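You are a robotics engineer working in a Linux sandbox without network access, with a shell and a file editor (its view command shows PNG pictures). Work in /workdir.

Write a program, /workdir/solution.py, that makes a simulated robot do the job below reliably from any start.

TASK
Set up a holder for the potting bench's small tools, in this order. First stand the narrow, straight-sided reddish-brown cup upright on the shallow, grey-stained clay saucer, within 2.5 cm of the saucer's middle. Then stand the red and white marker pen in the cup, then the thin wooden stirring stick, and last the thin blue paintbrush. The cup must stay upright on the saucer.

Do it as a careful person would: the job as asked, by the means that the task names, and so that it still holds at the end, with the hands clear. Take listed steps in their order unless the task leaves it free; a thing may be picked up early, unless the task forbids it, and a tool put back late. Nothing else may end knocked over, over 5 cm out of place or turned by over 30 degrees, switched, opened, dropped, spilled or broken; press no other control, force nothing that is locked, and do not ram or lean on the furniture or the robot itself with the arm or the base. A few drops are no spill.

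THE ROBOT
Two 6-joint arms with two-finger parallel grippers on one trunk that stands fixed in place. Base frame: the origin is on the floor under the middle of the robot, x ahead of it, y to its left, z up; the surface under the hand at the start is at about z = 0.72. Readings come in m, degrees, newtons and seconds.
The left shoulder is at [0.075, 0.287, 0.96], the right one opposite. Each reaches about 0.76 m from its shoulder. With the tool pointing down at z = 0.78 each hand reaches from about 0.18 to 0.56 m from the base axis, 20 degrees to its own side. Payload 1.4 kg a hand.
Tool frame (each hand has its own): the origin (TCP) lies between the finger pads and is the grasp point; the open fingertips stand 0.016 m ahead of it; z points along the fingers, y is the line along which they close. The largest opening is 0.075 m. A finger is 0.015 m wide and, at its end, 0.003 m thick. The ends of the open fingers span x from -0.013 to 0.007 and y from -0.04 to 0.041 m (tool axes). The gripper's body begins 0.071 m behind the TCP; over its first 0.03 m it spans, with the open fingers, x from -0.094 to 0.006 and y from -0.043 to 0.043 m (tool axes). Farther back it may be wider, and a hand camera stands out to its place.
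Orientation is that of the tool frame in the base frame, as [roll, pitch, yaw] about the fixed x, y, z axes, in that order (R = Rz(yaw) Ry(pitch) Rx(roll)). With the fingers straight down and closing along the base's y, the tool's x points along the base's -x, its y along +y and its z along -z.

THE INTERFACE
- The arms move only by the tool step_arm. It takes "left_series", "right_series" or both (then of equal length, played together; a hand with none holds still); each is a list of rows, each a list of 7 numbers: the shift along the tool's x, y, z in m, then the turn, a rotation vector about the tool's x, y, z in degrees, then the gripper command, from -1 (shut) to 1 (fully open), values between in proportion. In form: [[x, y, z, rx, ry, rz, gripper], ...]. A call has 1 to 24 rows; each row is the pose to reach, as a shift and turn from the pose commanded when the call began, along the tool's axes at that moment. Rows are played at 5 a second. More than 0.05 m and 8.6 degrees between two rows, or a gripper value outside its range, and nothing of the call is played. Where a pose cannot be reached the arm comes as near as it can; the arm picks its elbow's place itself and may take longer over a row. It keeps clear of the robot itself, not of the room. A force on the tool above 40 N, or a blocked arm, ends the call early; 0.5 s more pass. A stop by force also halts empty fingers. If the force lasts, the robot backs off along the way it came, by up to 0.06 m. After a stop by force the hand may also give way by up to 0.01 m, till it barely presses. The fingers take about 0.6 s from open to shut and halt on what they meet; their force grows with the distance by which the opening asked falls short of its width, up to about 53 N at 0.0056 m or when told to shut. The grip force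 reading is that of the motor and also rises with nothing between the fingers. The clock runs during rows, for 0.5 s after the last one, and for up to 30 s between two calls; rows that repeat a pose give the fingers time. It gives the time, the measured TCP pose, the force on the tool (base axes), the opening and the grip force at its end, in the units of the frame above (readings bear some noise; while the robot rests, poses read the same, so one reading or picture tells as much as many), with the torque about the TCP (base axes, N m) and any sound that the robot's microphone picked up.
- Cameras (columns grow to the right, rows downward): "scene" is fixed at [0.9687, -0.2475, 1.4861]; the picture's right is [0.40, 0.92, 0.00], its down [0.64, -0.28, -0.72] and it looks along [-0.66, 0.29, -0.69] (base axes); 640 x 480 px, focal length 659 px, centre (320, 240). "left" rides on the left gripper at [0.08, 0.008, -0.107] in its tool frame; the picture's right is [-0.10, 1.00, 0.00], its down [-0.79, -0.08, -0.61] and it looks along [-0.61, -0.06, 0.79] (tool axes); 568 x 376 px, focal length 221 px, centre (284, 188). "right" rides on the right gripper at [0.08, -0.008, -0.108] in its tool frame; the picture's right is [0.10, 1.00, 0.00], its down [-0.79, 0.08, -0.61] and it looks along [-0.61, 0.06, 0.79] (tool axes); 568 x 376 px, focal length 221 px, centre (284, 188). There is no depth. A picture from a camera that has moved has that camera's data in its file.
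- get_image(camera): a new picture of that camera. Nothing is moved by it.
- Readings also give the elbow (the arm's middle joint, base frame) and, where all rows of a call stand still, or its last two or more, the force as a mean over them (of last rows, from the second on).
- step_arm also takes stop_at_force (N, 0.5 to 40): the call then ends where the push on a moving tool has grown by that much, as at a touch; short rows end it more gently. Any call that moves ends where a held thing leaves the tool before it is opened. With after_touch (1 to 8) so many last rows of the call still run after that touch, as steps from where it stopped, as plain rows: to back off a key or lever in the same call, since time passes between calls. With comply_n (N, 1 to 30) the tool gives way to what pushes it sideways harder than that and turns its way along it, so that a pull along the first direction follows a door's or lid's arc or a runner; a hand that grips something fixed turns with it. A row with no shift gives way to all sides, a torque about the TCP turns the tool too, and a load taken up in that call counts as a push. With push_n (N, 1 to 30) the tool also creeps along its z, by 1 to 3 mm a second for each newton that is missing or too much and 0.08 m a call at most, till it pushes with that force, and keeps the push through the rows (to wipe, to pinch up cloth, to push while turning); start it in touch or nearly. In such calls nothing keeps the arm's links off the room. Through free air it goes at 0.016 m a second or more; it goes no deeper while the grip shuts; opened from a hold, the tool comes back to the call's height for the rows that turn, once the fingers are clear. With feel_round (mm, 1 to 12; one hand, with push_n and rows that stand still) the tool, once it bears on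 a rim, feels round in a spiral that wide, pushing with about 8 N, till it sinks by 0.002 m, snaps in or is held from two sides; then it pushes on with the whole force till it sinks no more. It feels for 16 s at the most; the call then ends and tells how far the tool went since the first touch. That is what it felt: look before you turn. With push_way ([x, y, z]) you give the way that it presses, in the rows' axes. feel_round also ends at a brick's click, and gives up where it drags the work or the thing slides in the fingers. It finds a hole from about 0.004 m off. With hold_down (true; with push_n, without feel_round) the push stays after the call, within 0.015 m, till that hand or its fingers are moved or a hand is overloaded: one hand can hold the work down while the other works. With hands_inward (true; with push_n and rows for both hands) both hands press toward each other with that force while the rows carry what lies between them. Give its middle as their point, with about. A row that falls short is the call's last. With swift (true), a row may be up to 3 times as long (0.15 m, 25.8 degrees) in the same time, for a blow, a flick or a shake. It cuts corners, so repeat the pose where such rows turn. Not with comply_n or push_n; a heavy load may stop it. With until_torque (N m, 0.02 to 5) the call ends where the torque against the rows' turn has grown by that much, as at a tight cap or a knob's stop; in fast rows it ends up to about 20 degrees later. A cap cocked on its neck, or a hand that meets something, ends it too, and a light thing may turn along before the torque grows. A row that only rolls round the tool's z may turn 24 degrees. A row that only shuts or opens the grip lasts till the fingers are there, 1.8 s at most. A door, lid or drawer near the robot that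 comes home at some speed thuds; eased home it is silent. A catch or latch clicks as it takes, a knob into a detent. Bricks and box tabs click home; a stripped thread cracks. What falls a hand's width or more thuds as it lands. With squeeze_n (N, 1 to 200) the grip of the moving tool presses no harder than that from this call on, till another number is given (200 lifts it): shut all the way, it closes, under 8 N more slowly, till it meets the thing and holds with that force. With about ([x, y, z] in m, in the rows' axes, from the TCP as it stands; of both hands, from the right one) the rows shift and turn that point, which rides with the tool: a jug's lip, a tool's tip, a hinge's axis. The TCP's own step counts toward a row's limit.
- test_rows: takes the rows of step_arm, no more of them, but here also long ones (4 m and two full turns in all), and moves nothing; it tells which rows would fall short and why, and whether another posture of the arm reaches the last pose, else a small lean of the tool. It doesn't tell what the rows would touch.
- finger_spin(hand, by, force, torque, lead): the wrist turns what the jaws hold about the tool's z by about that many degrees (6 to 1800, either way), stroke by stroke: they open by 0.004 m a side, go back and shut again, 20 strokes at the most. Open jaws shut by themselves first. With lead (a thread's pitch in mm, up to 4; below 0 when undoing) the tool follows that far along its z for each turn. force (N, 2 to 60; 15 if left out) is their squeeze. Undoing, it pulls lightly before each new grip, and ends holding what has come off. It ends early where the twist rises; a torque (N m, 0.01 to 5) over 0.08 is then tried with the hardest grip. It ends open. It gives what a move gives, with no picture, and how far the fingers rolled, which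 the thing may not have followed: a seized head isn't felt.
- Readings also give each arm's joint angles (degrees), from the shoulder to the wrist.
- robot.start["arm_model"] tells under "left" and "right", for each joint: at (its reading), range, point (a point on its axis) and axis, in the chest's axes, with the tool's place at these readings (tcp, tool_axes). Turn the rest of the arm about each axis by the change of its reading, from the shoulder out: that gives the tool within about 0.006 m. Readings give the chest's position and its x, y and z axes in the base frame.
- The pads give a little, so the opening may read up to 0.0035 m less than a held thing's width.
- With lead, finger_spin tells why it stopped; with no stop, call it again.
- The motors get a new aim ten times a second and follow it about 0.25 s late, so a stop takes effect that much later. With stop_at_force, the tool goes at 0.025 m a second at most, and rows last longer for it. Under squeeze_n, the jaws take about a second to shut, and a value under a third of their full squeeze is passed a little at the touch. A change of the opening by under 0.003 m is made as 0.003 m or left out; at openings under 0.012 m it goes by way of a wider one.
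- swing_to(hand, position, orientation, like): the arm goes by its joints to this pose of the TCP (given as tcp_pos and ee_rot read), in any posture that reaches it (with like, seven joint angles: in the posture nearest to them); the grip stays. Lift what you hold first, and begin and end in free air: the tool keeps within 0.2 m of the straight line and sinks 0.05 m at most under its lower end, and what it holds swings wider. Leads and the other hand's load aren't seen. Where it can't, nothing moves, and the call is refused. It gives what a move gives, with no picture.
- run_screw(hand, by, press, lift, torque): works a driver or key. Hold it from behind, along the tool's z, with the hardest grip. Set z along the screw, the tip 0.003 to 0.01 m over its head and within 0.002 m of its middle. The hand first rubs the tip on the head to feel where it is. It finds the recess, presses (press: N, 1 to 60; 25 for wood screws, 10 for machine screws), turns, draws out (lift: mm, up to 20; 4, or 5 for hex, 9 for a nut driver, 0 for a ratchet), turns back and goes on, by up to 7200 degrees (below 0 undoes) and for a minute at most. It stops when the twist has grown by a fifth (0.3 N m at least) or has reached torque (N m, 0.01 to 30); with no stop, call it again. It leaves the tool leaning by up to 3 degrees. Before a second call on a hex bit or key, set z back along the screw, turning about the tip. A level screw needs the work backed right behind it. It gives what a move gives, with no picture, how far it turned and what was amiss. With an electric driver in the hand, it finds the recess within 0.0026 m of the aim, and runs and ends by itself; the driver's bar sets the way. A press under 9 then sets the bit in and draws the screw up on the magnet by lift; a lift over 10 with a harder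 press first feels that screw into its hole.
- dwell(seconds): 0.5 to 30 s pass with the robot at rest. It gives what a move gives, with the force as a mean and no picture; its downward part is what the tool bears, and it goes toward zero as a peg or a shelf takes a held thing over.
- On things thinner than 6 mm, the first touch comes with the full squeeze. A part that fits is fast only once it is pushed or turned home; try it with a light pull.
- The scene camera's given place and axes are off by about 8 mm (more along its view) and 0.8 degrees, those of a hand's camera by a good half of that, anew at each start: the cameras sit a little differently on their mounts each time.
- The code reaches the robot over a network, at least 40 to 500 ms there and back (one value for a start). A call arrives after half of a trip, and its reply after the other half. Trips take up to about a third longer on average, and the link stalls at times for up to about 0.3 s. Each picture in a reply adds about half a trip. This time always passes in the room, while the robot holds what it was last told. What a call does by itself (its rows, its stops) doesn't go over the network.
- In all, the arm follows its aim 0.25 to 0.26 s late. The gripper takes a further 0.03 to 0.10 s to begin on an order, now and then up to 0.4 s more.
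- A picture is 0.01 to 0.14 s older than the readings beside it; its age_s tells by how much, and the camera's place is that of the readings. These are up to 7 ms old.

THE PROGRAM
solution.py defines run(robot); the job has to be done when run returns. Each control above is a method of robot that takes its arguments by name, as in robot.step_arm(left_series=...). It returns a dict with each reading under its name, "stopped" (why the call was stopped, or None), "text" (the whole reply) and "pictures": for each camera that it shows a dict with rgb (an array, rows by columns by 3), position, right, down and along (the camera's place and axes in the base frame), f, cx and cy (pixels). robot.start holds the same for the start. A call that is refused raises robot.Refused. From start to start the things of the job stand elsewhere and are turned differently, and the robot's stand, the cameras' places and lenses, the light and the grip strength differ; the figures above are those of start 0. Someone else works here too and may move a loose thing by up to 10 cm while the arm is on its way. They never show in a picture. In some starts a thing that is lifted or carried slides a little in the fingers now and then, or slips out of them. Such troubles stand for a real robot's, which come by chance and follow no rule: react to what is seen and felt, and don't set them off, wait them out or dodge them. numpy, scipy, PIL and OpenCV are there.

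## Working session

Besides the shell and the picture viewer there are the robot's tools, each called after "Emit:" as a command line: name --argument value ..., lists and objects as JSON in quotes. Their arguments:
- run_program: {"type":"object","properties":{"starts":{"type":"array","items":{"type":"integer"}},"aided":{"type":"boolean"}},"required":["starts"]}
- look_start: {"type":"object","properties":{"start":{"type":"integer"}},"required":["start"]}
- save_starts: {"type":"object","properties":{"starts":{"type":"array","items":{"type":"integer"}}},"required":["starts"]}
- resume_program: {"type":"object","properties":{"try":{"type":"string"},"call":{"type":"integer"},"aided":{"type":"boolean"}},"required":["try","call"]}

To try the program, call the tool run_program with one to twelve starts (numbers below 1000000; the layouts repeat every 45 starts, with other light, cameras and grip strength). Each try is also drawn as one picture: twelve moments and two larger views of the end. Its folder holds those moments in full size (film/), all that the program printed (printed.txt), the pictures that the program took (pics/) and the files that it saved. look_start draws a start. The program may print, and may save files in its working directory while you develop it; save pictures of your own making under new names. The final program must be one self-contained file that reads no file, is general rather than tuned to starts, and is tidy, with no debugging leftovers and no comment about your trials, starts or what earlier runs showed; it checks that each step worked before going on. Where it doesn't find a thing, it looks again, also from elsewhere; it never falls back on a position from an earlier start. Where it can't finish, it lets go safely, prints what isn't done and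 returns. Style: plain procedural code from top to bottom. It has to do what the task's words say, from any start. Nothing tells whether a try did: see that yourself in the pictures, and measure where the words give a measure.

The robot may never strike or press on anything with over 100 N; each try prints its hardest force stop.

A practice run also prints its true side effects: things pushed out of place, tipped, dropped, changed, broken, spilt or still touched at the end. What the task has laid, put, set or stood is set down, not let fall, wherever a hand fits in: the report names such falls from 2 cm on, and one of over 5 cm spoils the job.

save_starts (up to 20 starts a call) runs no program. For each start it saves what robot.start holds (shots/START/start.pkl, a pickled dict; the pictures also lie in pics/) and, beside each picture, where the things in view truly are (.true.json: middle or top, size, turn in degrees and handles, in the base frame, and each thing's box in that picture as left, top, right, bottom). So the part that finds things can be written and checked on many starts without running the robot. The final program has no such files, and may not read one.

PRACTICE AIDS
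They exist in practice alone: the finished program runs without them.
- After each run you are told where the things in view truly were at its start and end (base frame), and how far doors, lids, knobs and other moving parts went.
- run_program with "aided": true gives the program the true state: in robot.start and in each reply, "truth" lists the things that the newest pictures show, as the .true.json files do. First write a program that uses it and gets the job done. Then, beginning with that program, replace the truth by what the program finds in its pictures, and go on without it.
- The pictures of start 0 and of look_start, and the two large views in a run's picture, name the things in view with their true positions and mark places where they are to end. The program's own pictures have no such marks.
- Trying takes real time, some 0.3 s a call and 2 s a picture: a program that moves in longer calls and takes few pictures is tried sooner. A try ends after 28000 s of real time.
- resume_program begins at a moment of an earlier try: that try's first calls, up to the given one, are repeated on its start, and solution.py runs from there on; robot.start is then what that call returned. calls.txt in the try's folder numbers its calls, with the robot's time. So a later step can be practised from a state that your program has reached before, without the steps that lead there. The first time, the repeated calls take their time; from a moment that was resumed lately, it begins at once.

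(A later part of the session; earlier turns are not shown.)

```bash
cd /workdir; cat src/60_plan.py src/70_job.py
```

```text
# ---------------------------------------------------------------- planning

GRIP_AT = {"cup": (0.042, 0.06), "marker": (0.1, 0.124), "stick": (0.125, 0.168), "brush": (0.135, 0.185)}
OPENING = {"cup": FULL_OPENING, "marker": 0.04, "stick": 0.03, "brush": 0.03}
HOVER = {"cup": 0.06, "marker": 0.05, "stick": 0.05, "brush": 0.05}
FINGERTIP_CORNERS = np.array([[0.006, 0, 0.0145], [-0.005, 0, 0.015]])
LEAST_MARGIN = 0.3


def merit(margin):
    """Flat where a margin is ample and steep where it is not."""
    return -np.exp(-2 * np.maximum(margin, 0)) + 2 * np.minimum(margin, 0) - 0.5 * (margin < LEAST_MARGIN)


def search(score, low, high, tries=3000):
    """The best point of a box by score(points), and its score."""
    low, high = np.array(low, float), np.array(high, float)
    samples = RNG.uniform(low, high, (tries, len(low)))
    found = [climb(lambda x, _: score(np.clip(x, low, high)), x, 0.1 * (high - low) + 1e-6, range(9), 100)
             for x in samples[np.argsort(-score(samples))[:2]]]
    x, value = max(found, key=lambda f: f[1])
    return np.clip(x, low, high), value


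def margins(w, hand, poses, opening, others, taking=None):
    """The least joint margin and the least room over several poses of each candidate."""
    q = np.stack([inverse(hand, *pose) for pose in poses])
    joints = joint_room(q).min(0) / (15 * DEG)
    space = np.full(len(joints), -1.0)
    space[joints > 0] = room(w, hand, q[:, joints > 0], opening, others, taking=taking).min(0).clip(-1)
    return np.stack([joints, space])


def holding_pose(load, foot, axis, across):
    """The tool pose that puts its load there, with the fingers closing along across."""
    R = triad(axis, across) @ np.swapaxes(triad(load.axis, np.array([0.0, 1.0, 0.0])), -1, -2)
    return foot - apply(R, load.foot), R


def grasp(name, thing, side, x):
    """The load and the tool pose for grips x: place along the thing, tilt toward its foot and spin about it.

    On side 1 the thing's foot points to the hand's camera, on side -1 away from it.
    """
    along, tilt, spin = x[..., 0, None], x[..., 1, None], x[..., 2, None]
    axis = np.concatenate([-side * np.cos(tilt), 0 * tilt, -np.sin(tilt)], -1)
    depth = 0 * tilt
    if thing.state == "lying":
        approach = np.concatenate([-side * np.sin(tilt), 0 * tilt, np.cos(tilt)], -1)
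        depth = np.maximum((approach @ FINGERTIP_CORNERS.T).max(-1, keepdims=True) - SHAPES[name].radius, 0) / np.cos(tilt)
    load = Record(name=name, foot=depth * UP - along * axis, axis=axis)
    first = -UP if thing.state == "lying" else np.array([1.0, 0.0, 0.0])
    approach = np.cos(spin) * first + np.sin(spin) * np.cross(thing.axis, first)
    return load, holding_pose(load, thing.foot, thing.axis, side * np.cross(thing.axis, approach))


def goal_box(name):
    """Limits of a goal: the spin of the hand, and for a rod its offsets at the cup's floor and rim."""
    offset = 0 if name == "cup" else CUP_BORE - SHAPES[name].radius
    return [-4] + [-offset] * 4, [4] + [offset] * 4


def goal_poses(w, load, y):
    """The tool poses before, at and after setting the load down at goals y, and the merit of its way in."""
    name, across = load.name, heading(y[..., 0])
    if name == "cup":
        down = holding_pose(load, w.things["saucer"].foot + SAUCER_FLOOR * UP, UP, across)
        return [raised(down, 0.04), down, raised(down, HOVER[name])], 0
    cup, radius, depth = w.things["cup"], SHAPES[name].radius, SHAPES["cup"].length - CUP_FLOOR
    at_floor, at_rim = (np.concatenate([y[..., i:i + 2], 0 * y[..., :1]], -1) for i in (1, 3))
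    foot, axis = cup.foot + (CUP_FLOOR + 0.002) * UP + at_floor, unit(depth * UP + at_rim - at_floor)
    p, R = holding_pose(load, foot, axis, across)
    poses = [(p + (depth + 0.02) * axis / axis[..., 2:], R), (p, R), (p - 0.07 * R[..., 2] + 0.015 * UP, R)]
    from_wall = CUP_BORE - radius - np.maximum(norm(at_floor) - 0.002, norm(at_rim))
    value = 2 * merit(from_wall / 0.009)
    line = foot[..., None, :] + np.linspace(0, SHAPES[name].length + 0.05, 40)[:, None] * axis[..., None, :]
    away = unit(cup.foot * [1, 1, 0])
    for other in RODS:
        thing = w.things[other]
        if thing.state == "in cup":
            value = value + 1.5 * merit((distance_to(other, thing, line).min(-1) - radius + 0.004) / 0.009)
        elif other != name:
            offset = (cup.foot - thing.foot - thing.axis * SHAPES[other].length / 2) * [1, 1, 0]
            away = away + unit(offset) * np.clip(2.5 - norm(offset) / 0.08, 0, 1)
    return poses, value + 0.3 * np.tanh(axis @ unit(away) / 0.15) * (name != RODS[-1])


def plan_transfer(w, name):
    """The hand, the grip and the goal that leave the most room both to take the thing and to set it down."""
    thing, plans = w.things[name], []
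    tilts, spins = ((-25 * DEG, 33 * DEG), (-0.15, 0.15)) if thing.state == "lying" else ((15 * DEG, 90 * DEG), (-4, 4))
    low, high = (np.r_[grip, goal] for grip, goal in zip(zip(GRIP_AT[name], tilts, spins), goal_box(name)))
    for hand, side, flip in product(HANDS, (1, -1), (False, True) if name in ("marker", "stick") else (False,)):
        others, source = resting_spheres(OTHER[hand]), flipped(name, thing) if flip else thing

        def judge(x):
            load, pose = grasp(name, source, side, x)
            poses, value = goal_poses(w, load, x[:, 3:])
            rooms = np.r_[margins(w, hand, [pose, raised(pose, HOVER[name])], OPENING[name], others, name),
                          margins(w, hand, poses, OPENING[name], others, name)]
            sideways = 15 * x[:, 2] ** 2 if thing.state == "lying" else 0
            return value + merit(rooms).sum(0) - sideways, rooms.min(0)

        x, value = search(lambda x: judge(x)[0], low, high)
        if judge(x[None])[1][0] > LEAST_MARGIN:
            plans.append(Record(hand=hand, side=side, flip=flip, grip=x[:3], goal=x[3:], value=value))
    if not plans:
        raise Trouble(f"no grip on the {name} is within reach and clear of other things")
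    return max(plans, key=lambda plan: plan.value)


def plan_goal(w, arm, goal, stiffness):
    """The goal for the load as it now sits in the hand, with the hand's spin kept near that of the last goal."""
    others = present_spheres(w.arms[OTHER[arm.hand]])

    def judge(y):
        poses, value = goal_poses(w, arm.load, y)
        rooms = margins(w, arm.hand, poses, OPENING[arm.load.name], others, arm.load.name)
        change = 1 - np.cos(y[:, 0] - goal[0]) + norm(y[:, 1:] - goal[1:]) ** 2 / 0.05**2
        return value + merit(rooms).sum(0) - stiffness * change, rooms.min(0)

    y = search(lambda y: judge(y)[0], *goal_box(arm.load.name))[0]
    if judge(y[None])[1][0] < LEAST_MARGIN / 2:
        raise Trouble(f"the {arm.load.name} cannot be set down as it is held")
    return y


def plan_view(w, arm, points, others, unlike):
    """A pose from which the hand's camera shows those points clear of the other arm and unlike other cameras do."""
    middle = points.mean(0)

    def score(q):
        p, R, _ = forward(arm.hand, q)
        lens = p + R @ arm.lens
        seen = (points - lens[:, None]) @ (R @ arm.mount[1])
        u, v = np.moveaxis(arm.focal * seen[..., :2] / np.maximum(seen[..., 2:], 0.02), -1, 0)
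        free = np.minimum.reduce([280 - np.abs(u), v + 185, np.interp(np.abs(u), (80, 225), (-50, 65)) - v]).min(1)
        value = merit(np.maximum(free / 25, free / 250)) + merit(joint_room(q) / (15 * DEG)) - 5 * np.maximum(norm(lens - middle), 0.2)
        for camera in unlike:
            value += 1.5 * norm(np.cross(unit((lens - middle)[:, :2] @ np.eye(2, 3)), unit((camera.t - middle) * [1, 1, 0])))
        good = free > -50
        sight = points - lens[good, None]
        to_spheres = others[0] - lens[good, None]
        share = np.clip(sight @ np.swapaxes(to_spheres, 1, 2) / dot(sight, sight)[..., None], 0, 0.85)
        unhidden = (norm(to_spheres[:, None] - share[..., None] * sight[:, :, None]) - others[1]).min((1, 2))
        value[good] += 6 + 0.5 * merit(unhidden / 0.02 + 0.5) + 2 * merit(room(w, arm.hand, q[good], FULL_OPENING, others) / 2)
        return value

    q = search(score, np.array([-70, -30, 35, -70, -70, -110]) * DEG, np.array([70, 70, 150, 80, 70, 110]) * DEG, 6000)[0]
    return forward(arm.hand, q)[:2]


def travel(w, arm, pose):
    """Go to a pose by the joints, by way of one or two other postures where things are in the way."""
    start, end = inverse(arm.hand, *true_pose(arm)), inverse(arm.hand, *pose)
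    others, opening = present_spheres(w.arms[OTHER[arm.hand]]), max(arm.opening, arm.width)
    share = np.linspace(0, 1, 17)[:, None]
    at_start, at_end = room(w, arm.hand, np.array([start, end]), opening, others, arm.load)
    if at_end < 0:
        raise Trouble(f"there is no room for the {arm.hand} hand")

    def judge(x):
        vias = start + np.array([[1], [2]]) / 3 * (end - start) + x.reshape(-1, 2, 6)
        stops = np.concatenate([np.tile(start, (len(x), 1, 1)), vias, np.tile(end, (len(x), 1, 1))], 1)
        path = (stops[:, :-1, None] + share * np.diff(stops, axis=1)[:, :, None]).reshape(len(x), -1, 6)
        p = forward(arm.hand, path)[0]
        needed = np.minimum(np.minimum(at_start + 30 * norm(p - p[:, :1]), at_end + 30 * norm(p - p[:, -1:])) - 0.15, 1.2)
        lack = np.maximum(needed - room(w, arm.hand, path, opening, others, arm.load), 0)
        lack += np.maximum(4 - joint_room(vias).min(1, keepdims=True) / DEG, 0) / 10
        return -lack.max(1) - 3 * lack.mean(1) - 0.1 * norm(x), lack.max(1), stops

    stops = [start, end]
    if judge(np.zeros((1, 12)))[1][0] > 0:
        for spread in (0.12, 0.25, 0.4):
            x = climb(lambda x, _: judge(x)[0], np.zeros(12), [spread] * 12, range(8), 60)[0]
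            _, (lack,), (stops,) = judge(x[None])
            if lack < 0.3:
                break
        else:
            raise Trouble(f"there is no free way for the {arm.hand} hand")
    for first, last in zip(stops, stops[1:]):
        glide(w, arm, forward(arm.hand, first + share * (last - first))[:2], 0.7 if arm.load else 1.0)


def aimed(hand, x, y, z, yaw, pitch, roll):
    """A tool pose: y and the turns are mirrored for the right hand, the pitch is from straight down, in degrees."""
    side = 1 if hand == "left" else -1
    R = Rotation.from_euler("ZYZ", [side * yaw, 180 - pitch, side * roll], degrees=True).as_matrix()
    return np.array([x, side * y, z]), R


def rest_pose(hand):
    return aimed(hand, 0.29, 0.3, 1.0, 0, 0, 0)


def resting_spheres(hand):
    return arm_spheres(hand, inverse(hand, *rest_pose(hand)), FULL_OPENING)


# ---------------------------------------------------------------- the job

ORDER = ("cup",) + RODS
SURVEY_POSES = ((0.3, 0.22, 1.0, -15, 0, 0), (0.4, 0.2, 0.97, -15, 35, 0), (0.38, 0.1, 0.96, -30, 15, 75),
                (0.38, 0.1, 0.96, -30, 15, -75))
SEEN, FOUND = 0.22, 0.4  # least quality of a fit where the thing was, and anywhere else
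OFF_MIDDLE = 0.016
TRIES = 4


def start_work(robot):
    """The program's state, from the first readings and pictures."""
    w = Record(robot=robot, arms={}, things={}, scene=make_view("scene", robot.start["pictures"]["scene"]))
    w.map = flatten(w.scene)
    for hand in HANDS:
        p, R = read_pose(robot.start, hand)
        view = make_view(hand, robot.start["pictures"][hand])
        mount = (view.t - p) @ R, R.T @ view.R
        w.arms[hand] = Record(hand=hand, mount=mount, lens=mount[0], focal=view.f, sights=[], load=None,
                              opening=FULL_OPENING, lag=np.array([-JOINT_LAG, JOINT_LAG]))
    note_reply(w, robot.start)
    map_obstacles(w, [])
    for arm in w.arms.values():
        take_aim(w, arm)
    return w


def park(w, arm):
    if norm(true_pose(arm)[0] - rest_pose(arm.hand)[0]) > 0.03:
        travel(w, arm, rest_pose(arm.hand))
    if arm.opening < FULL_OPENING and not arm.load:
        set_grip(w, arm, FULL_OPENING)


def survey(w):
    """Look over the bench with both hands, true up all three cameras, and find the things and the obstacles."""
    for arm in w.arms.values():
        park(w, arm)
    views = look(w, "scene")
    w.map = flatten(views[0])
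    for hand, arm in w.arms.items():
        for pose in SURVEY_POSES:
            travel(w, arm, aimed(hand, *pose))
            views += look(w, hand)
        arm.lens = find_lens(arm, views[-len(SURVEY_POSES):])
        park(w, arm)
    for last_round in (False, True):
        w.scene = true_up_scene_camera(w, views[0])
        views[0].t, views[0].R = w.scene.t, w.scene.R
        w.map = flatten(views[0])
        for view in views[1:]:
            if view.exact and last_round:
                extend_map(w, view)
        if not last_round:
            break
    for arm in w.arms.values():
        arm.sights = []
    for view in views[1:]:
        register(w, w.arms[view.name], view)
        if view.exact:
            extend_map(w, view)
    for name in ("saucer",) + ORDER:
        update(w, name, views)
    map_obstacles(w, views)
    w.survey = views


def update(w, name, views):
    """Find a thing in new views, first where it was. False if they do not show it."""
    old, saucer, cup = (w.things.get(key) for key in (name, "saucer", "cup"))
    saucer = saucer if name == "cup" else None
    finders = {"standing": lambda near: find_standing(name, views, saucer, near),
               "lying": lambda near: find_lying(name, views, near),
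               "in cup": lambda near: find_in_cup(name, views, cup)}
    found = finders[old.state](old) if old and old.state in finders else None
    if not found or found.quality < FOUND:
        states = {"saucer": ["standing"], "cup": ["standing", "lying"]}.get(name, ["lying"] + ["in cup"] * bool(old and cup))
        elsewhere = max((finders[state](None) for state in states), key=lambda thing: thing.total)
        if elsewhere.quality > FOUND and (not found or elsewhere.total > found.total + 0.1):
            found = elsewhere
    if not found or found.quality < SEEN:
        return False
    w.things[name] = found
    return True


def seek(w, name):
    """Find a thing with the scene camera or, failing that, with the hands from several places."""
    views = look(w, "scene")
    places = [(hand, pose) for pose in SURVEY_POSES[1:] + SURVEY_POSES[:1] for hand in HANDS]
    while not update(w, name, views):
        if not places:
            raise Trouble(f"the {name} is nowhere to be seen")
        hand, pose = places.pop(0)
        travel(w, w.arms[hand], aimed(hand, *pose))
        views += look(w, hand)
        park(w, w.arms[hand])


def is_done(w, name):
    thing = w.things.get(name)
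    if name == "cup":
        return bool(thing) and thing.state == "standing" and "saucer" in w.things and norm(
            (thing.foot - w.things["saucer"].foot)[:2]) < OFF_MIDDLE
    return bool(thing) and thing.state == "in cup"


def take(w, arm, name, plan):
    """Hover over the thing, line up on it by the hand's camera, grip it and lift it."""
    def planned_grasp():
        return grasp(name, flipped(name, w.things[name]) if plan.flip else w.things[name], plan.side, plan.grip)

    planned = planned_grasp()[1]
    arm.opening = OPENING[name]
    travel(w, arm, raised(planned, HOVER[name]))
    for _ in range(3):
        if not update(w, name, look(w, arm.hand, "scene")):
            raise Trouble(f"the {name} is not where it was")
        load, pose = planned_grasp()
        change = pose_gap(pose, planned)
        if norm(change[:3]) > 0.015 or norm(change[3:]) > 10 * DEG:
            raise Trouble(f"the {name} has been moved")
        off = norm(raised(pose, HOVER[name])[0] - true_pose(arm)[0])
        if off > 0.002:
            move_straight(w, arm, raised(pose, HOVER[name]), tolerance=0.002)
        if off < 0.008:
            break
    move_straight(w, arm, raised(pose, 0.012), tolerance=0.002)
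    move_straight(w, arm, raised(pose, -0.001 * (name != "cup")), pace=0.15, touching=True)
    set_grip(w, arm, 0)
    if not holds(arm, name):
        raise Trouble(f"the fingers missed the {name}")
    p, R = true_pose(arm)
    arm.load = Record(name=name, foot=(pose[0] + pose[1] @ load.foot - p) @ R * [1, 0, 1], axis=unit(pose[1] @ load.axis @ R * [1, 0, 1]),
                      flip=plan.flip, source=w.things[name], across=R[:, 1])
    w.things[name] = Record(foot=np.zeros(3), axis=UP, state="held")
    move_straight(w, arm, raised(pose, HOVER[name]))


def measure_load(w, arm, views, above=0.0):
    """Note how the load now sits in the hand; returns how far its foot is from where it was thought to be."""
    load, (p, R) = arm.load, true_pose(arm)
    model = flipped(load.name, Record(foot=load.foot, axis=load.axis, state="held")) if load.flip else load
    found = find_in_hand(Record(name=load.name, foot=model.foot, axis=model.axis), (p, R), views, above)
    if found.quality < SEEN:
        raise Trouble(f"the {load.name} cannot be made out in the hand")
    found = flipped(load.name, found) if load.flip else found
    before, load.foot, load.axis = load.foot, (found.foot - p) @ R, found.axis @ R
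    return norm(load.foot - before)


def set_down(w, arm, goal):
    """Carry the load to its place, line it up as the scene camera and the other hand show it, lower it and let go."""
    name, watcher = arm.load.name, w.arms[OTHER[arm.hand]]
    target = "saucer" if name == "cup" else "cup"
    goal = plan_goal(w, arm, goal, 2)
    poses = goal_poses(w, arm.load, goal)[0]
    travel(w, arm, poses[0])
    swept = [arm_spheres(arm.hand, inverse(arm.hand, *pose), OPENING[name]) for pose in poses]
    foot = poses[0][0] + poses[0][1] @ arm.load.foot
    points = np.array([w.things[target].foot + 0.04 * UP, foot, foot + 0.08 * UP])
    travel(w, watcher, plan_view(w, watcher, points, [np.concatenate(part) for part in zip(*swept)], [w.scene]))
    for _ in range(5):
        views = [view for view in look(w, "scene", watcher.hand, arm.hand) if view.exact or view.name == watcher.hand]
        measure_load(w, arm, views)
        if not update(w, target, views):
            raise Trouble(f"the {target} is not where it was")
        for rod in RODS:
            if is_done(w, rod):
                update(w, rod, views)
        goal = plan_goal(w, arm, goal, 3)
        above, down, back = goal_poses(w, arm.load, goal)[0]
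        off = norm(above[0] - true_pose(arm)[0])
        if off > 0.025:
            travel(w, arm, above)
        move_straight(w, arm, above, tolerance=0.0015)
        if off < 0.012:
            break
    else:
        raise Trouble(f"the {name} cannot be lined up")
    move_straight(w, arm, down, pace=0.2, touching=True)
    arm.load = None
    set_grip(w, arm, OPENING[name])
    move_straight(w, arm, back, touching=True)
    views = look(w, "scene", watcher.hand)
    w.things[name] = Record(foot=w.things[target].foot, axis=UP, state="standing" if name == "cup" else "in cup")
    for other in ORDER[:ORDER.index(name) + 1]:
        update(w, other, views)


def run(robot):
    w = start_work(robot)
    survey(w)
    for name in ORDER:
        for _ in range(TRIES):
            try:
                seek(w, name)
                if is_done(w, name):
                    break
                plan = plan_transfer(w, name)
                arm = w.arms[plan.hand]
                take(w, arm, name, plan)
                set_down(w, arm, plan.goal)
            except Trouble as trouble:
                print(trouble)
                if any(arm.load for arm in w.arms.values()):
                    return
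                set_grip(w, arm, OPENING[name])
                move_straight(w, arm, raised(true_pose(arm), 0.05))
            for hand in (OTHER[arm.hand], arm.hand):
                park(w, w.arms[hand])
            if is_done(w, name):
                break
```

```bash
cd /workdir; cat dev/hook.py dev/build.sh dev/core.py dev/lg.py dev/t_plan.py dev/truth.py; ls runs runs/006_start0
```

```text
# ================================================================ development hooks
import pickle as _pickle, time as _time, traceback as _traceback
np.set_printoptions(suppress=True, linewidth=200, precision=1)
_NM = {'cup': 'stick cup', 'saucer': 'clay saucer', 'marker': 'marker pen', 'stick': 'stirring stick', 'brush': 'art brush'}
_D = Record(log=[], truth={}, n=0, fits=[], w=None, t=0.0, save=True)


class _Proxy:
    def __init__(self, robot):
        self.robot, self.Refused = robot, robot.Refused
        self.start = robot.start
        _D.log.append(('start', {}, _pack(robot.start)))
        self._truth(robot.start)

    def _truth(self, r):
        t = r.get('truth')
        if isinstance(t, dict): t = t.get('things')
        for x in t or []: _D.truth[x['name']] = x

    def __getattr__(self, k):
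        def call(**kw):
            r = getattr(self.robot, k)(**kw)
            _D.n += 1; _D.t = r.get('time', _D.t)
            if _D.save: _D.log.append((k, kw, _pack(r)))
            self._truth(r)
            if r.get('stopped'): print('   STOPPED', _D.n, r['stopped'])
            return r
        return call


def _pack(r):
    r = {k: v for k, v in r.items() if k not in ('arm_model',)}
    r['pictures'] = {c: dict(p, rgb=cv2.imencode('.png', p['rgb'])[1]) for c, p in (r.get('pictures') or {}).items()}
    return r


def _wrap(name, after):
    f = globals()[name]
    def g(*a, **k):
        t = _time.time(); r = f(*a, **k); after(r, _time.time() - t, *a, **k); return r
    globals()[name] = g


def _on_fit(r, dt, name, state, views, *a, **k):
    c = r.foot + r.axis * SHAPES[name].length / 2
    t = _D.truth.get(_NM[name]); e = ''
    if t: e = f" err{(c - t['centre']) * 1000} tilt {np.degrees(np.arccos(abs(r.axis[2]))):.0f}/{t.get('tilt')}"
    print(f"   [{_D.n}] fit {name} {state} q{r.quality:.2f} tot{r.total:.2f} c{c * 1000} az{azimuth(r.axis) / DEG:.0f} el{np.arcsin(r.axis[2]) / DEG:.0f}{e} {dt:.1f}s")
    _D.fits.append(dict(n=_D.n, name=name, state=state, foot=r.foot, axis=r.axis, q=r.quality, truth=t,
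                        views=[dict(name=v.name, t=v.t, R=v.R, call=getattr(v, 'call', 0)) for v in views]))


def _on_view(r, dt, name, picture):
    r.call = _D.n


def _on_register(r, dt, w, arm, view):
    print(f"   [{view.call}] view {arm.hand} exact={view.exact} n={len(getattr(view, 'points', []))}",
          *((view.gap[:3] * 1000, view.gap[3:] / DEG, 'news', (view.gap - _D.guess)[:3] * 1000) if view.exact else ()))


_register = register
def register(w, arm, view):
    _D.guess = expected_gap(arm, view.q); _register(w, arm, view)


def _on_move(r, dt, w, arm, pose, *a, **k):
    g = pose_gap(true_pose(arm), pose)
    print(f"   [{_D.n}] t={_D.t:.0f} at {arm.hand} {pose[0] * 1000} q{(arm.q / DEG).round().astype(int)} err{g[:3] * 1000} {norm(g[3:]) / DEG:.1f}deg F{np.array(w.reply[arm.hand + '_wrist_force'])} w{arm.width * 1000:.1f} {dt:.1f}s")


def _on_plan(p, dt, w, name):
    print(f"PLAN {name} {p.hand} side{p.side} flip{p.flip} v{p.value:.2f} s{p.grip[0] * 1000:.0f} tilt{p.grip[1] / DEG:.0f} spin{p.grip[2] / DEG:.0f} goal{p.goal[0] / DEG:.0f}{p.goal[1:] * 1000} {dt:.1f}s")


_wrap('fit', _on_fit); _wrap('make_view', _on_view); _wrap('register', _on_register)
_wrap('move_straight', _on_move); _wrap('travel', _on_move); _wrap('plan_transfer', _on_plan)
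_wrap('plan_goal', lambda y, dt, *a: print(f"   goal {y[0] / DEG:.0f}{y[1:] * 1000} {dt:.1f}s"))
_wrap('set_grip', lambda r, dt, w, arm, o: print(f"   [{_D.n}] grip {arm.hand} {o * 1000:.0f} -> {arm.width * 1000:.1f} {w.reply[arm.hand + '_grasp_force']}N"))
_wrap('measure_load', lambda r, dt, w, arm, *a: print(f"   load moved {r * 1000:.1f} foot{arm.load.foot * 1000} axis{arm.load.axis * 100}"))
_wrap('find_lens', lambda r, dt, arm, v: print(f"   lens {(r - arm.mount[0]) * 1000}"))
_wrap('true_up_scene_camera', lambda r, dt, w, s: print(f"   scene {(r.t - s.t) * 1000} {(rotvec(r.R @ s.R.T) / DEG).round(2).tolist()}"))
_wrap('start_work', lambda r, dt, *a: setattr(_D, 'w', r))
_run = run


def run(robot):
    t = _time.time()
    try:
        _run(_Proxy(robot))
    except Exception:
        print(_traceback.format_exc())
    print(f'END calls {_D.n} sim {_D.t:.0f}s real {_time.time() - t:.0f}s')
    if _D.save:
        _pickle.dump(dict(log=_D.log, fits=_D.fits, solid=np.packbits(_D.w.distances < 0)), open('log.pkl', 'wb'))
#!/bin/bash
cd /workdir; cat src/[0-9]*.py > solution.py
if [ "$1" != final ]; then cat dev/hook.py >> solution.py; fi
python3 -c "import ast;ast.parse(open('solution.py').read())" && wc -l solution.py
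import glob,os
for _f in sorted(glob.glob('/workdir/src/[0-9]*.py')):
    exec(compile(open(_f).read(),_f,'exec'))
import sys; sys.path.insert(0,'/workdir/dev'); sys.path.insert(0,'/workdir')
from core import *
import pickle,glob
from tools_sheet import sheet
np.set_printoptions(suppress=True,linewidth=220,precision=2)
def load(run):
    d=run if '/' in run else sorted(glob.glob(f'/workdir/runs/{run}*'))[-1]
    return pickle.load(open(d+'/log.pkl','rb'))
def pic(D,call,cam):
    p=D['log'][call][2]['pictures'][cam]; return dict(p,rgb=cv2.imdecode(p['rgb'],1))
def view_of(D,v):
    x=make_view(v['name'],pic(D,v['call'],v['name'])); x.t,x.R,x.call=v['t'],v['R'],v['call']; x.rgb=pic(D,v['call'],v['name'])['rgb']; return x
def overlay(view,name,foot,axis,size=300,col=(0,255,0),img=None):
    b=SHAPES[name]; c=foot+axis*b.length/2; uv=project(view,c); dist=max(((c-view.t)@view.R)[2],0.03)
    half=min(max(b.length,2*b.radius)*0.75*view.f/dist,260); s=size/(2*half)
    M=np.array([[s,0,size/2-s*uv[0]],[0,s,size/2-s*uv[1]]]); im=cv2.warpAffine(np.ascontiguousarray(view.rgb[...,::-1]) if img is None else img,M,(size,size),flags=cv2.INTER_CUBIC)
    T=triad(axis,np.array([0.3,0.5,0.1]))
    for h in (0,b.length):
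        P=foot+h*axis+b.radius*(heading(np.arange(0,6.28,0.3 if b.radius>0.02 else 1.0))@T[:,[1,2,0]].T)
        for u in project(view,P): cv2.circle(im,tuple((M@np.r_[u,1]).round().astype(int).clip(-9999,9999).tolist()),1,col,-1)
    return im
def show_fits(D,sel,out='/workdir/tmp/a.png',cols=6,size=300):
    ims=[];lab=[]
    for f in D['fits']:
        if sel(f):
            for v in f['views']:
                x=view_of(D,v); ims.append(overlay(x,f['name'],f['foot'],f['axis'],size))
                q=outline_score(f['name'],f['foot'][None],f['axis'][None],x,0,0.808 if f['state']=='in cup' else 0)[0]
                lab.append(f"{f['n']} {f['name'][:3]} {f['state'][:4]} {v['name'][0]} {q:.2f}")
    sheet(ims,out,cols,1,lab)
def joints(D,a,b):
    aim={}; prev={}
    for n,(k,kw,r) in enumerate(D['log']):
        if k=='get_image': continue
        q={h:inverse(h,*read_pose(r,h)) for h in HANDS}
        if k=='swing_to': aim[kw['hand']]=(np.array(kw['position']),Rotation.from_euler('xyz',kw['orientation'],degrees=True).as_matrix())
        if k=='step_arm':
            h=[x for x in HANDS if x+'_series' in kw][0]; rows=np.array(kw[h+'_series']); p,R=aim[h]; a0=inverse(h,p,R)
            aim[h]=(p+R@rows[-1,:3],R@turn(rows[-1,3:6]*DEG)); a1=inverse(h,*aim[h])
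            if a<=n<=b: print(n,h[0],len(rows),'daim',(a1-a0)/DEG,'dq',(q[h]-prev[h])/DEG,'lag',(a1-q[h])/DEG)
        prev=q
import sys; sys.path.insert(0,'/workdir/dev')
from core import *
import core, truth as TR, time
np.set_printoptions(suppress=True,linewidth=200,precision=2)
NM={'cup':'stick cup','saucer':'clay saucer','marker':'marker pen','stick':'stirring stick','brush':'art brush'}
def world(i):
    T=TR.truth(i); w=Record(things={},arms={})
    for n in NM:
        t=T[NM[n]]; c=np.array(t['centre'])
        if n in RODS:
            a=TR.axis(t)*(-1 if n=='marker' else 1); c[2]=BENCH+SHAPES[n].radius; w.things[n]=Record(foot=c-a*SHAPES[n].length/2,axis=a,state='lying')
        else: w.things[n]=Record(foot=np.r_[c[:2],BENCH],axis=UP,state='standing')
    col=VOXELS[:,:,0,:2]; lev=np.zeros(col.shape[:2])
    for k,t in T.items():
        if k in NM.values() or 'size' not in t or t['foot_top_z'][0]<0.7: continue
        d=col-t['centre'][:2]; a=heading(np.array(t['yaw']*DEG))[:2]
        ins=(abs(d@a)<t['size'][0]/2+0.006)&(abs(d@[-a[1],a[0]])<t['size'][1]/2+0.006)
        lev[ins]=np.maximum(lev[ins],(t['foot_top_z'][1]+0.015-BENCH)/VOXEL)
    zone=[HOME_ZONE]
    for name,thing in w.things.items():
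        ends = thing.foot + np.outer([0, SHAPES[name].length], thing.axis)
        zone += [(end + 0.15 * heading(np.arange(12) * 30 * DEG))[:, :2] for end in ends]
    lev[~inside_hull(np.concatenate(zone),col)]=99
    solid = np.arange(VOXELS.shape[2]) < lev[..., None]
    x, y, z = np.moveaxis(VOXELS, -1, 0)
    solid |= (np.abs(y) < BEAM_SIDE) & ((x < BEAM_FRONT) & (z < BEAM_TOP) | (x < 0.05) & (np.abs(y) < 0.06))
    w.distances = ndimage.distance_transform_edt(~solid) * VOXEL - VOXEL / 2
    return w
if __name__=='__main__':
  for i in range(int(sys.argv[1]),int(sys.argv[2])):
    w=world(i)
    for n in ORDER:
        t=time.time()
        try: p=plan_transfer(w,n)
        except Trouble as e: print(i,n,'FAIL',e); continue
        src=flipped(n,w.things[n]) if p.flip else w.things[n]
        load,pose=grasp(n,src,p.side,p.grip); poses,val=goal_poses(w,load,p.goal); o=resting_spheres(OTHER[p.hand])
        m=np.r_[margins(w,p.hand,[(a[None],b[None]) for a,b in (pose,raised(pose,HOVER[n]))],OPENING[n],o,n),margins(w,p.hand,[(a[None],b[None]) for a,b in poses],OPENING[n],o,n)][:,0]
        ax=poses[1][1]@load.axis
        print(i,f'{n:6s} {p.hand[0]} {p.side:2d} {int(p.flip)} v{p.value:.2f} line{val:.2f} s{p.grip[0]*1000:.0f} tilt{p.grip[1]/DEG:.0f} spin{p.grip[2]/DEG:.0f}',m,(inverse(p.hand,*pose)/DEG).round().astype(int),(inverse(p.hand,*poses[1])/DEG).round().astype(int),(p.goal[1:]*1000).round().astype(int),'%.1fs'%(time.time()-t),flush=True)
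        if n=='cup': w.things[n]=Record(foot=w.things['saucer'].foot+SAUCER_FLOOR*UP,axis=UP,state='standing')
        else:
            d=unit(ax*[1,1,0]); off=CUP_BORE-SHAPES[n].radius; c=w.things['cup']
            w.things[n]=Record(foot=c.foot+CUP_FLOOR*UP-d*off,axis=unit(0.075*UP+2*off*d),state='in cup')
import json,numpy as np
def truth(i):
    T={}
    for c in ['scene','left','right']:
        for t in json.load(open(f'/workdir/shots/{i}/pics/000_{c}.true.json'))['things']:
            T.setdefault(t['name'],t)
    return T
def axis(t):
    a=np.radians(t['yaw']+(90 if t['name']=='stirring stick' else 0)); return np.array([np.cos(a),np.sin(a),0])
runs:
004_start0
005_start0
006_start0

runs/006_start0:
calls.txt
film
film.png
log.pkl
pics
printed.txt
solution.py
```

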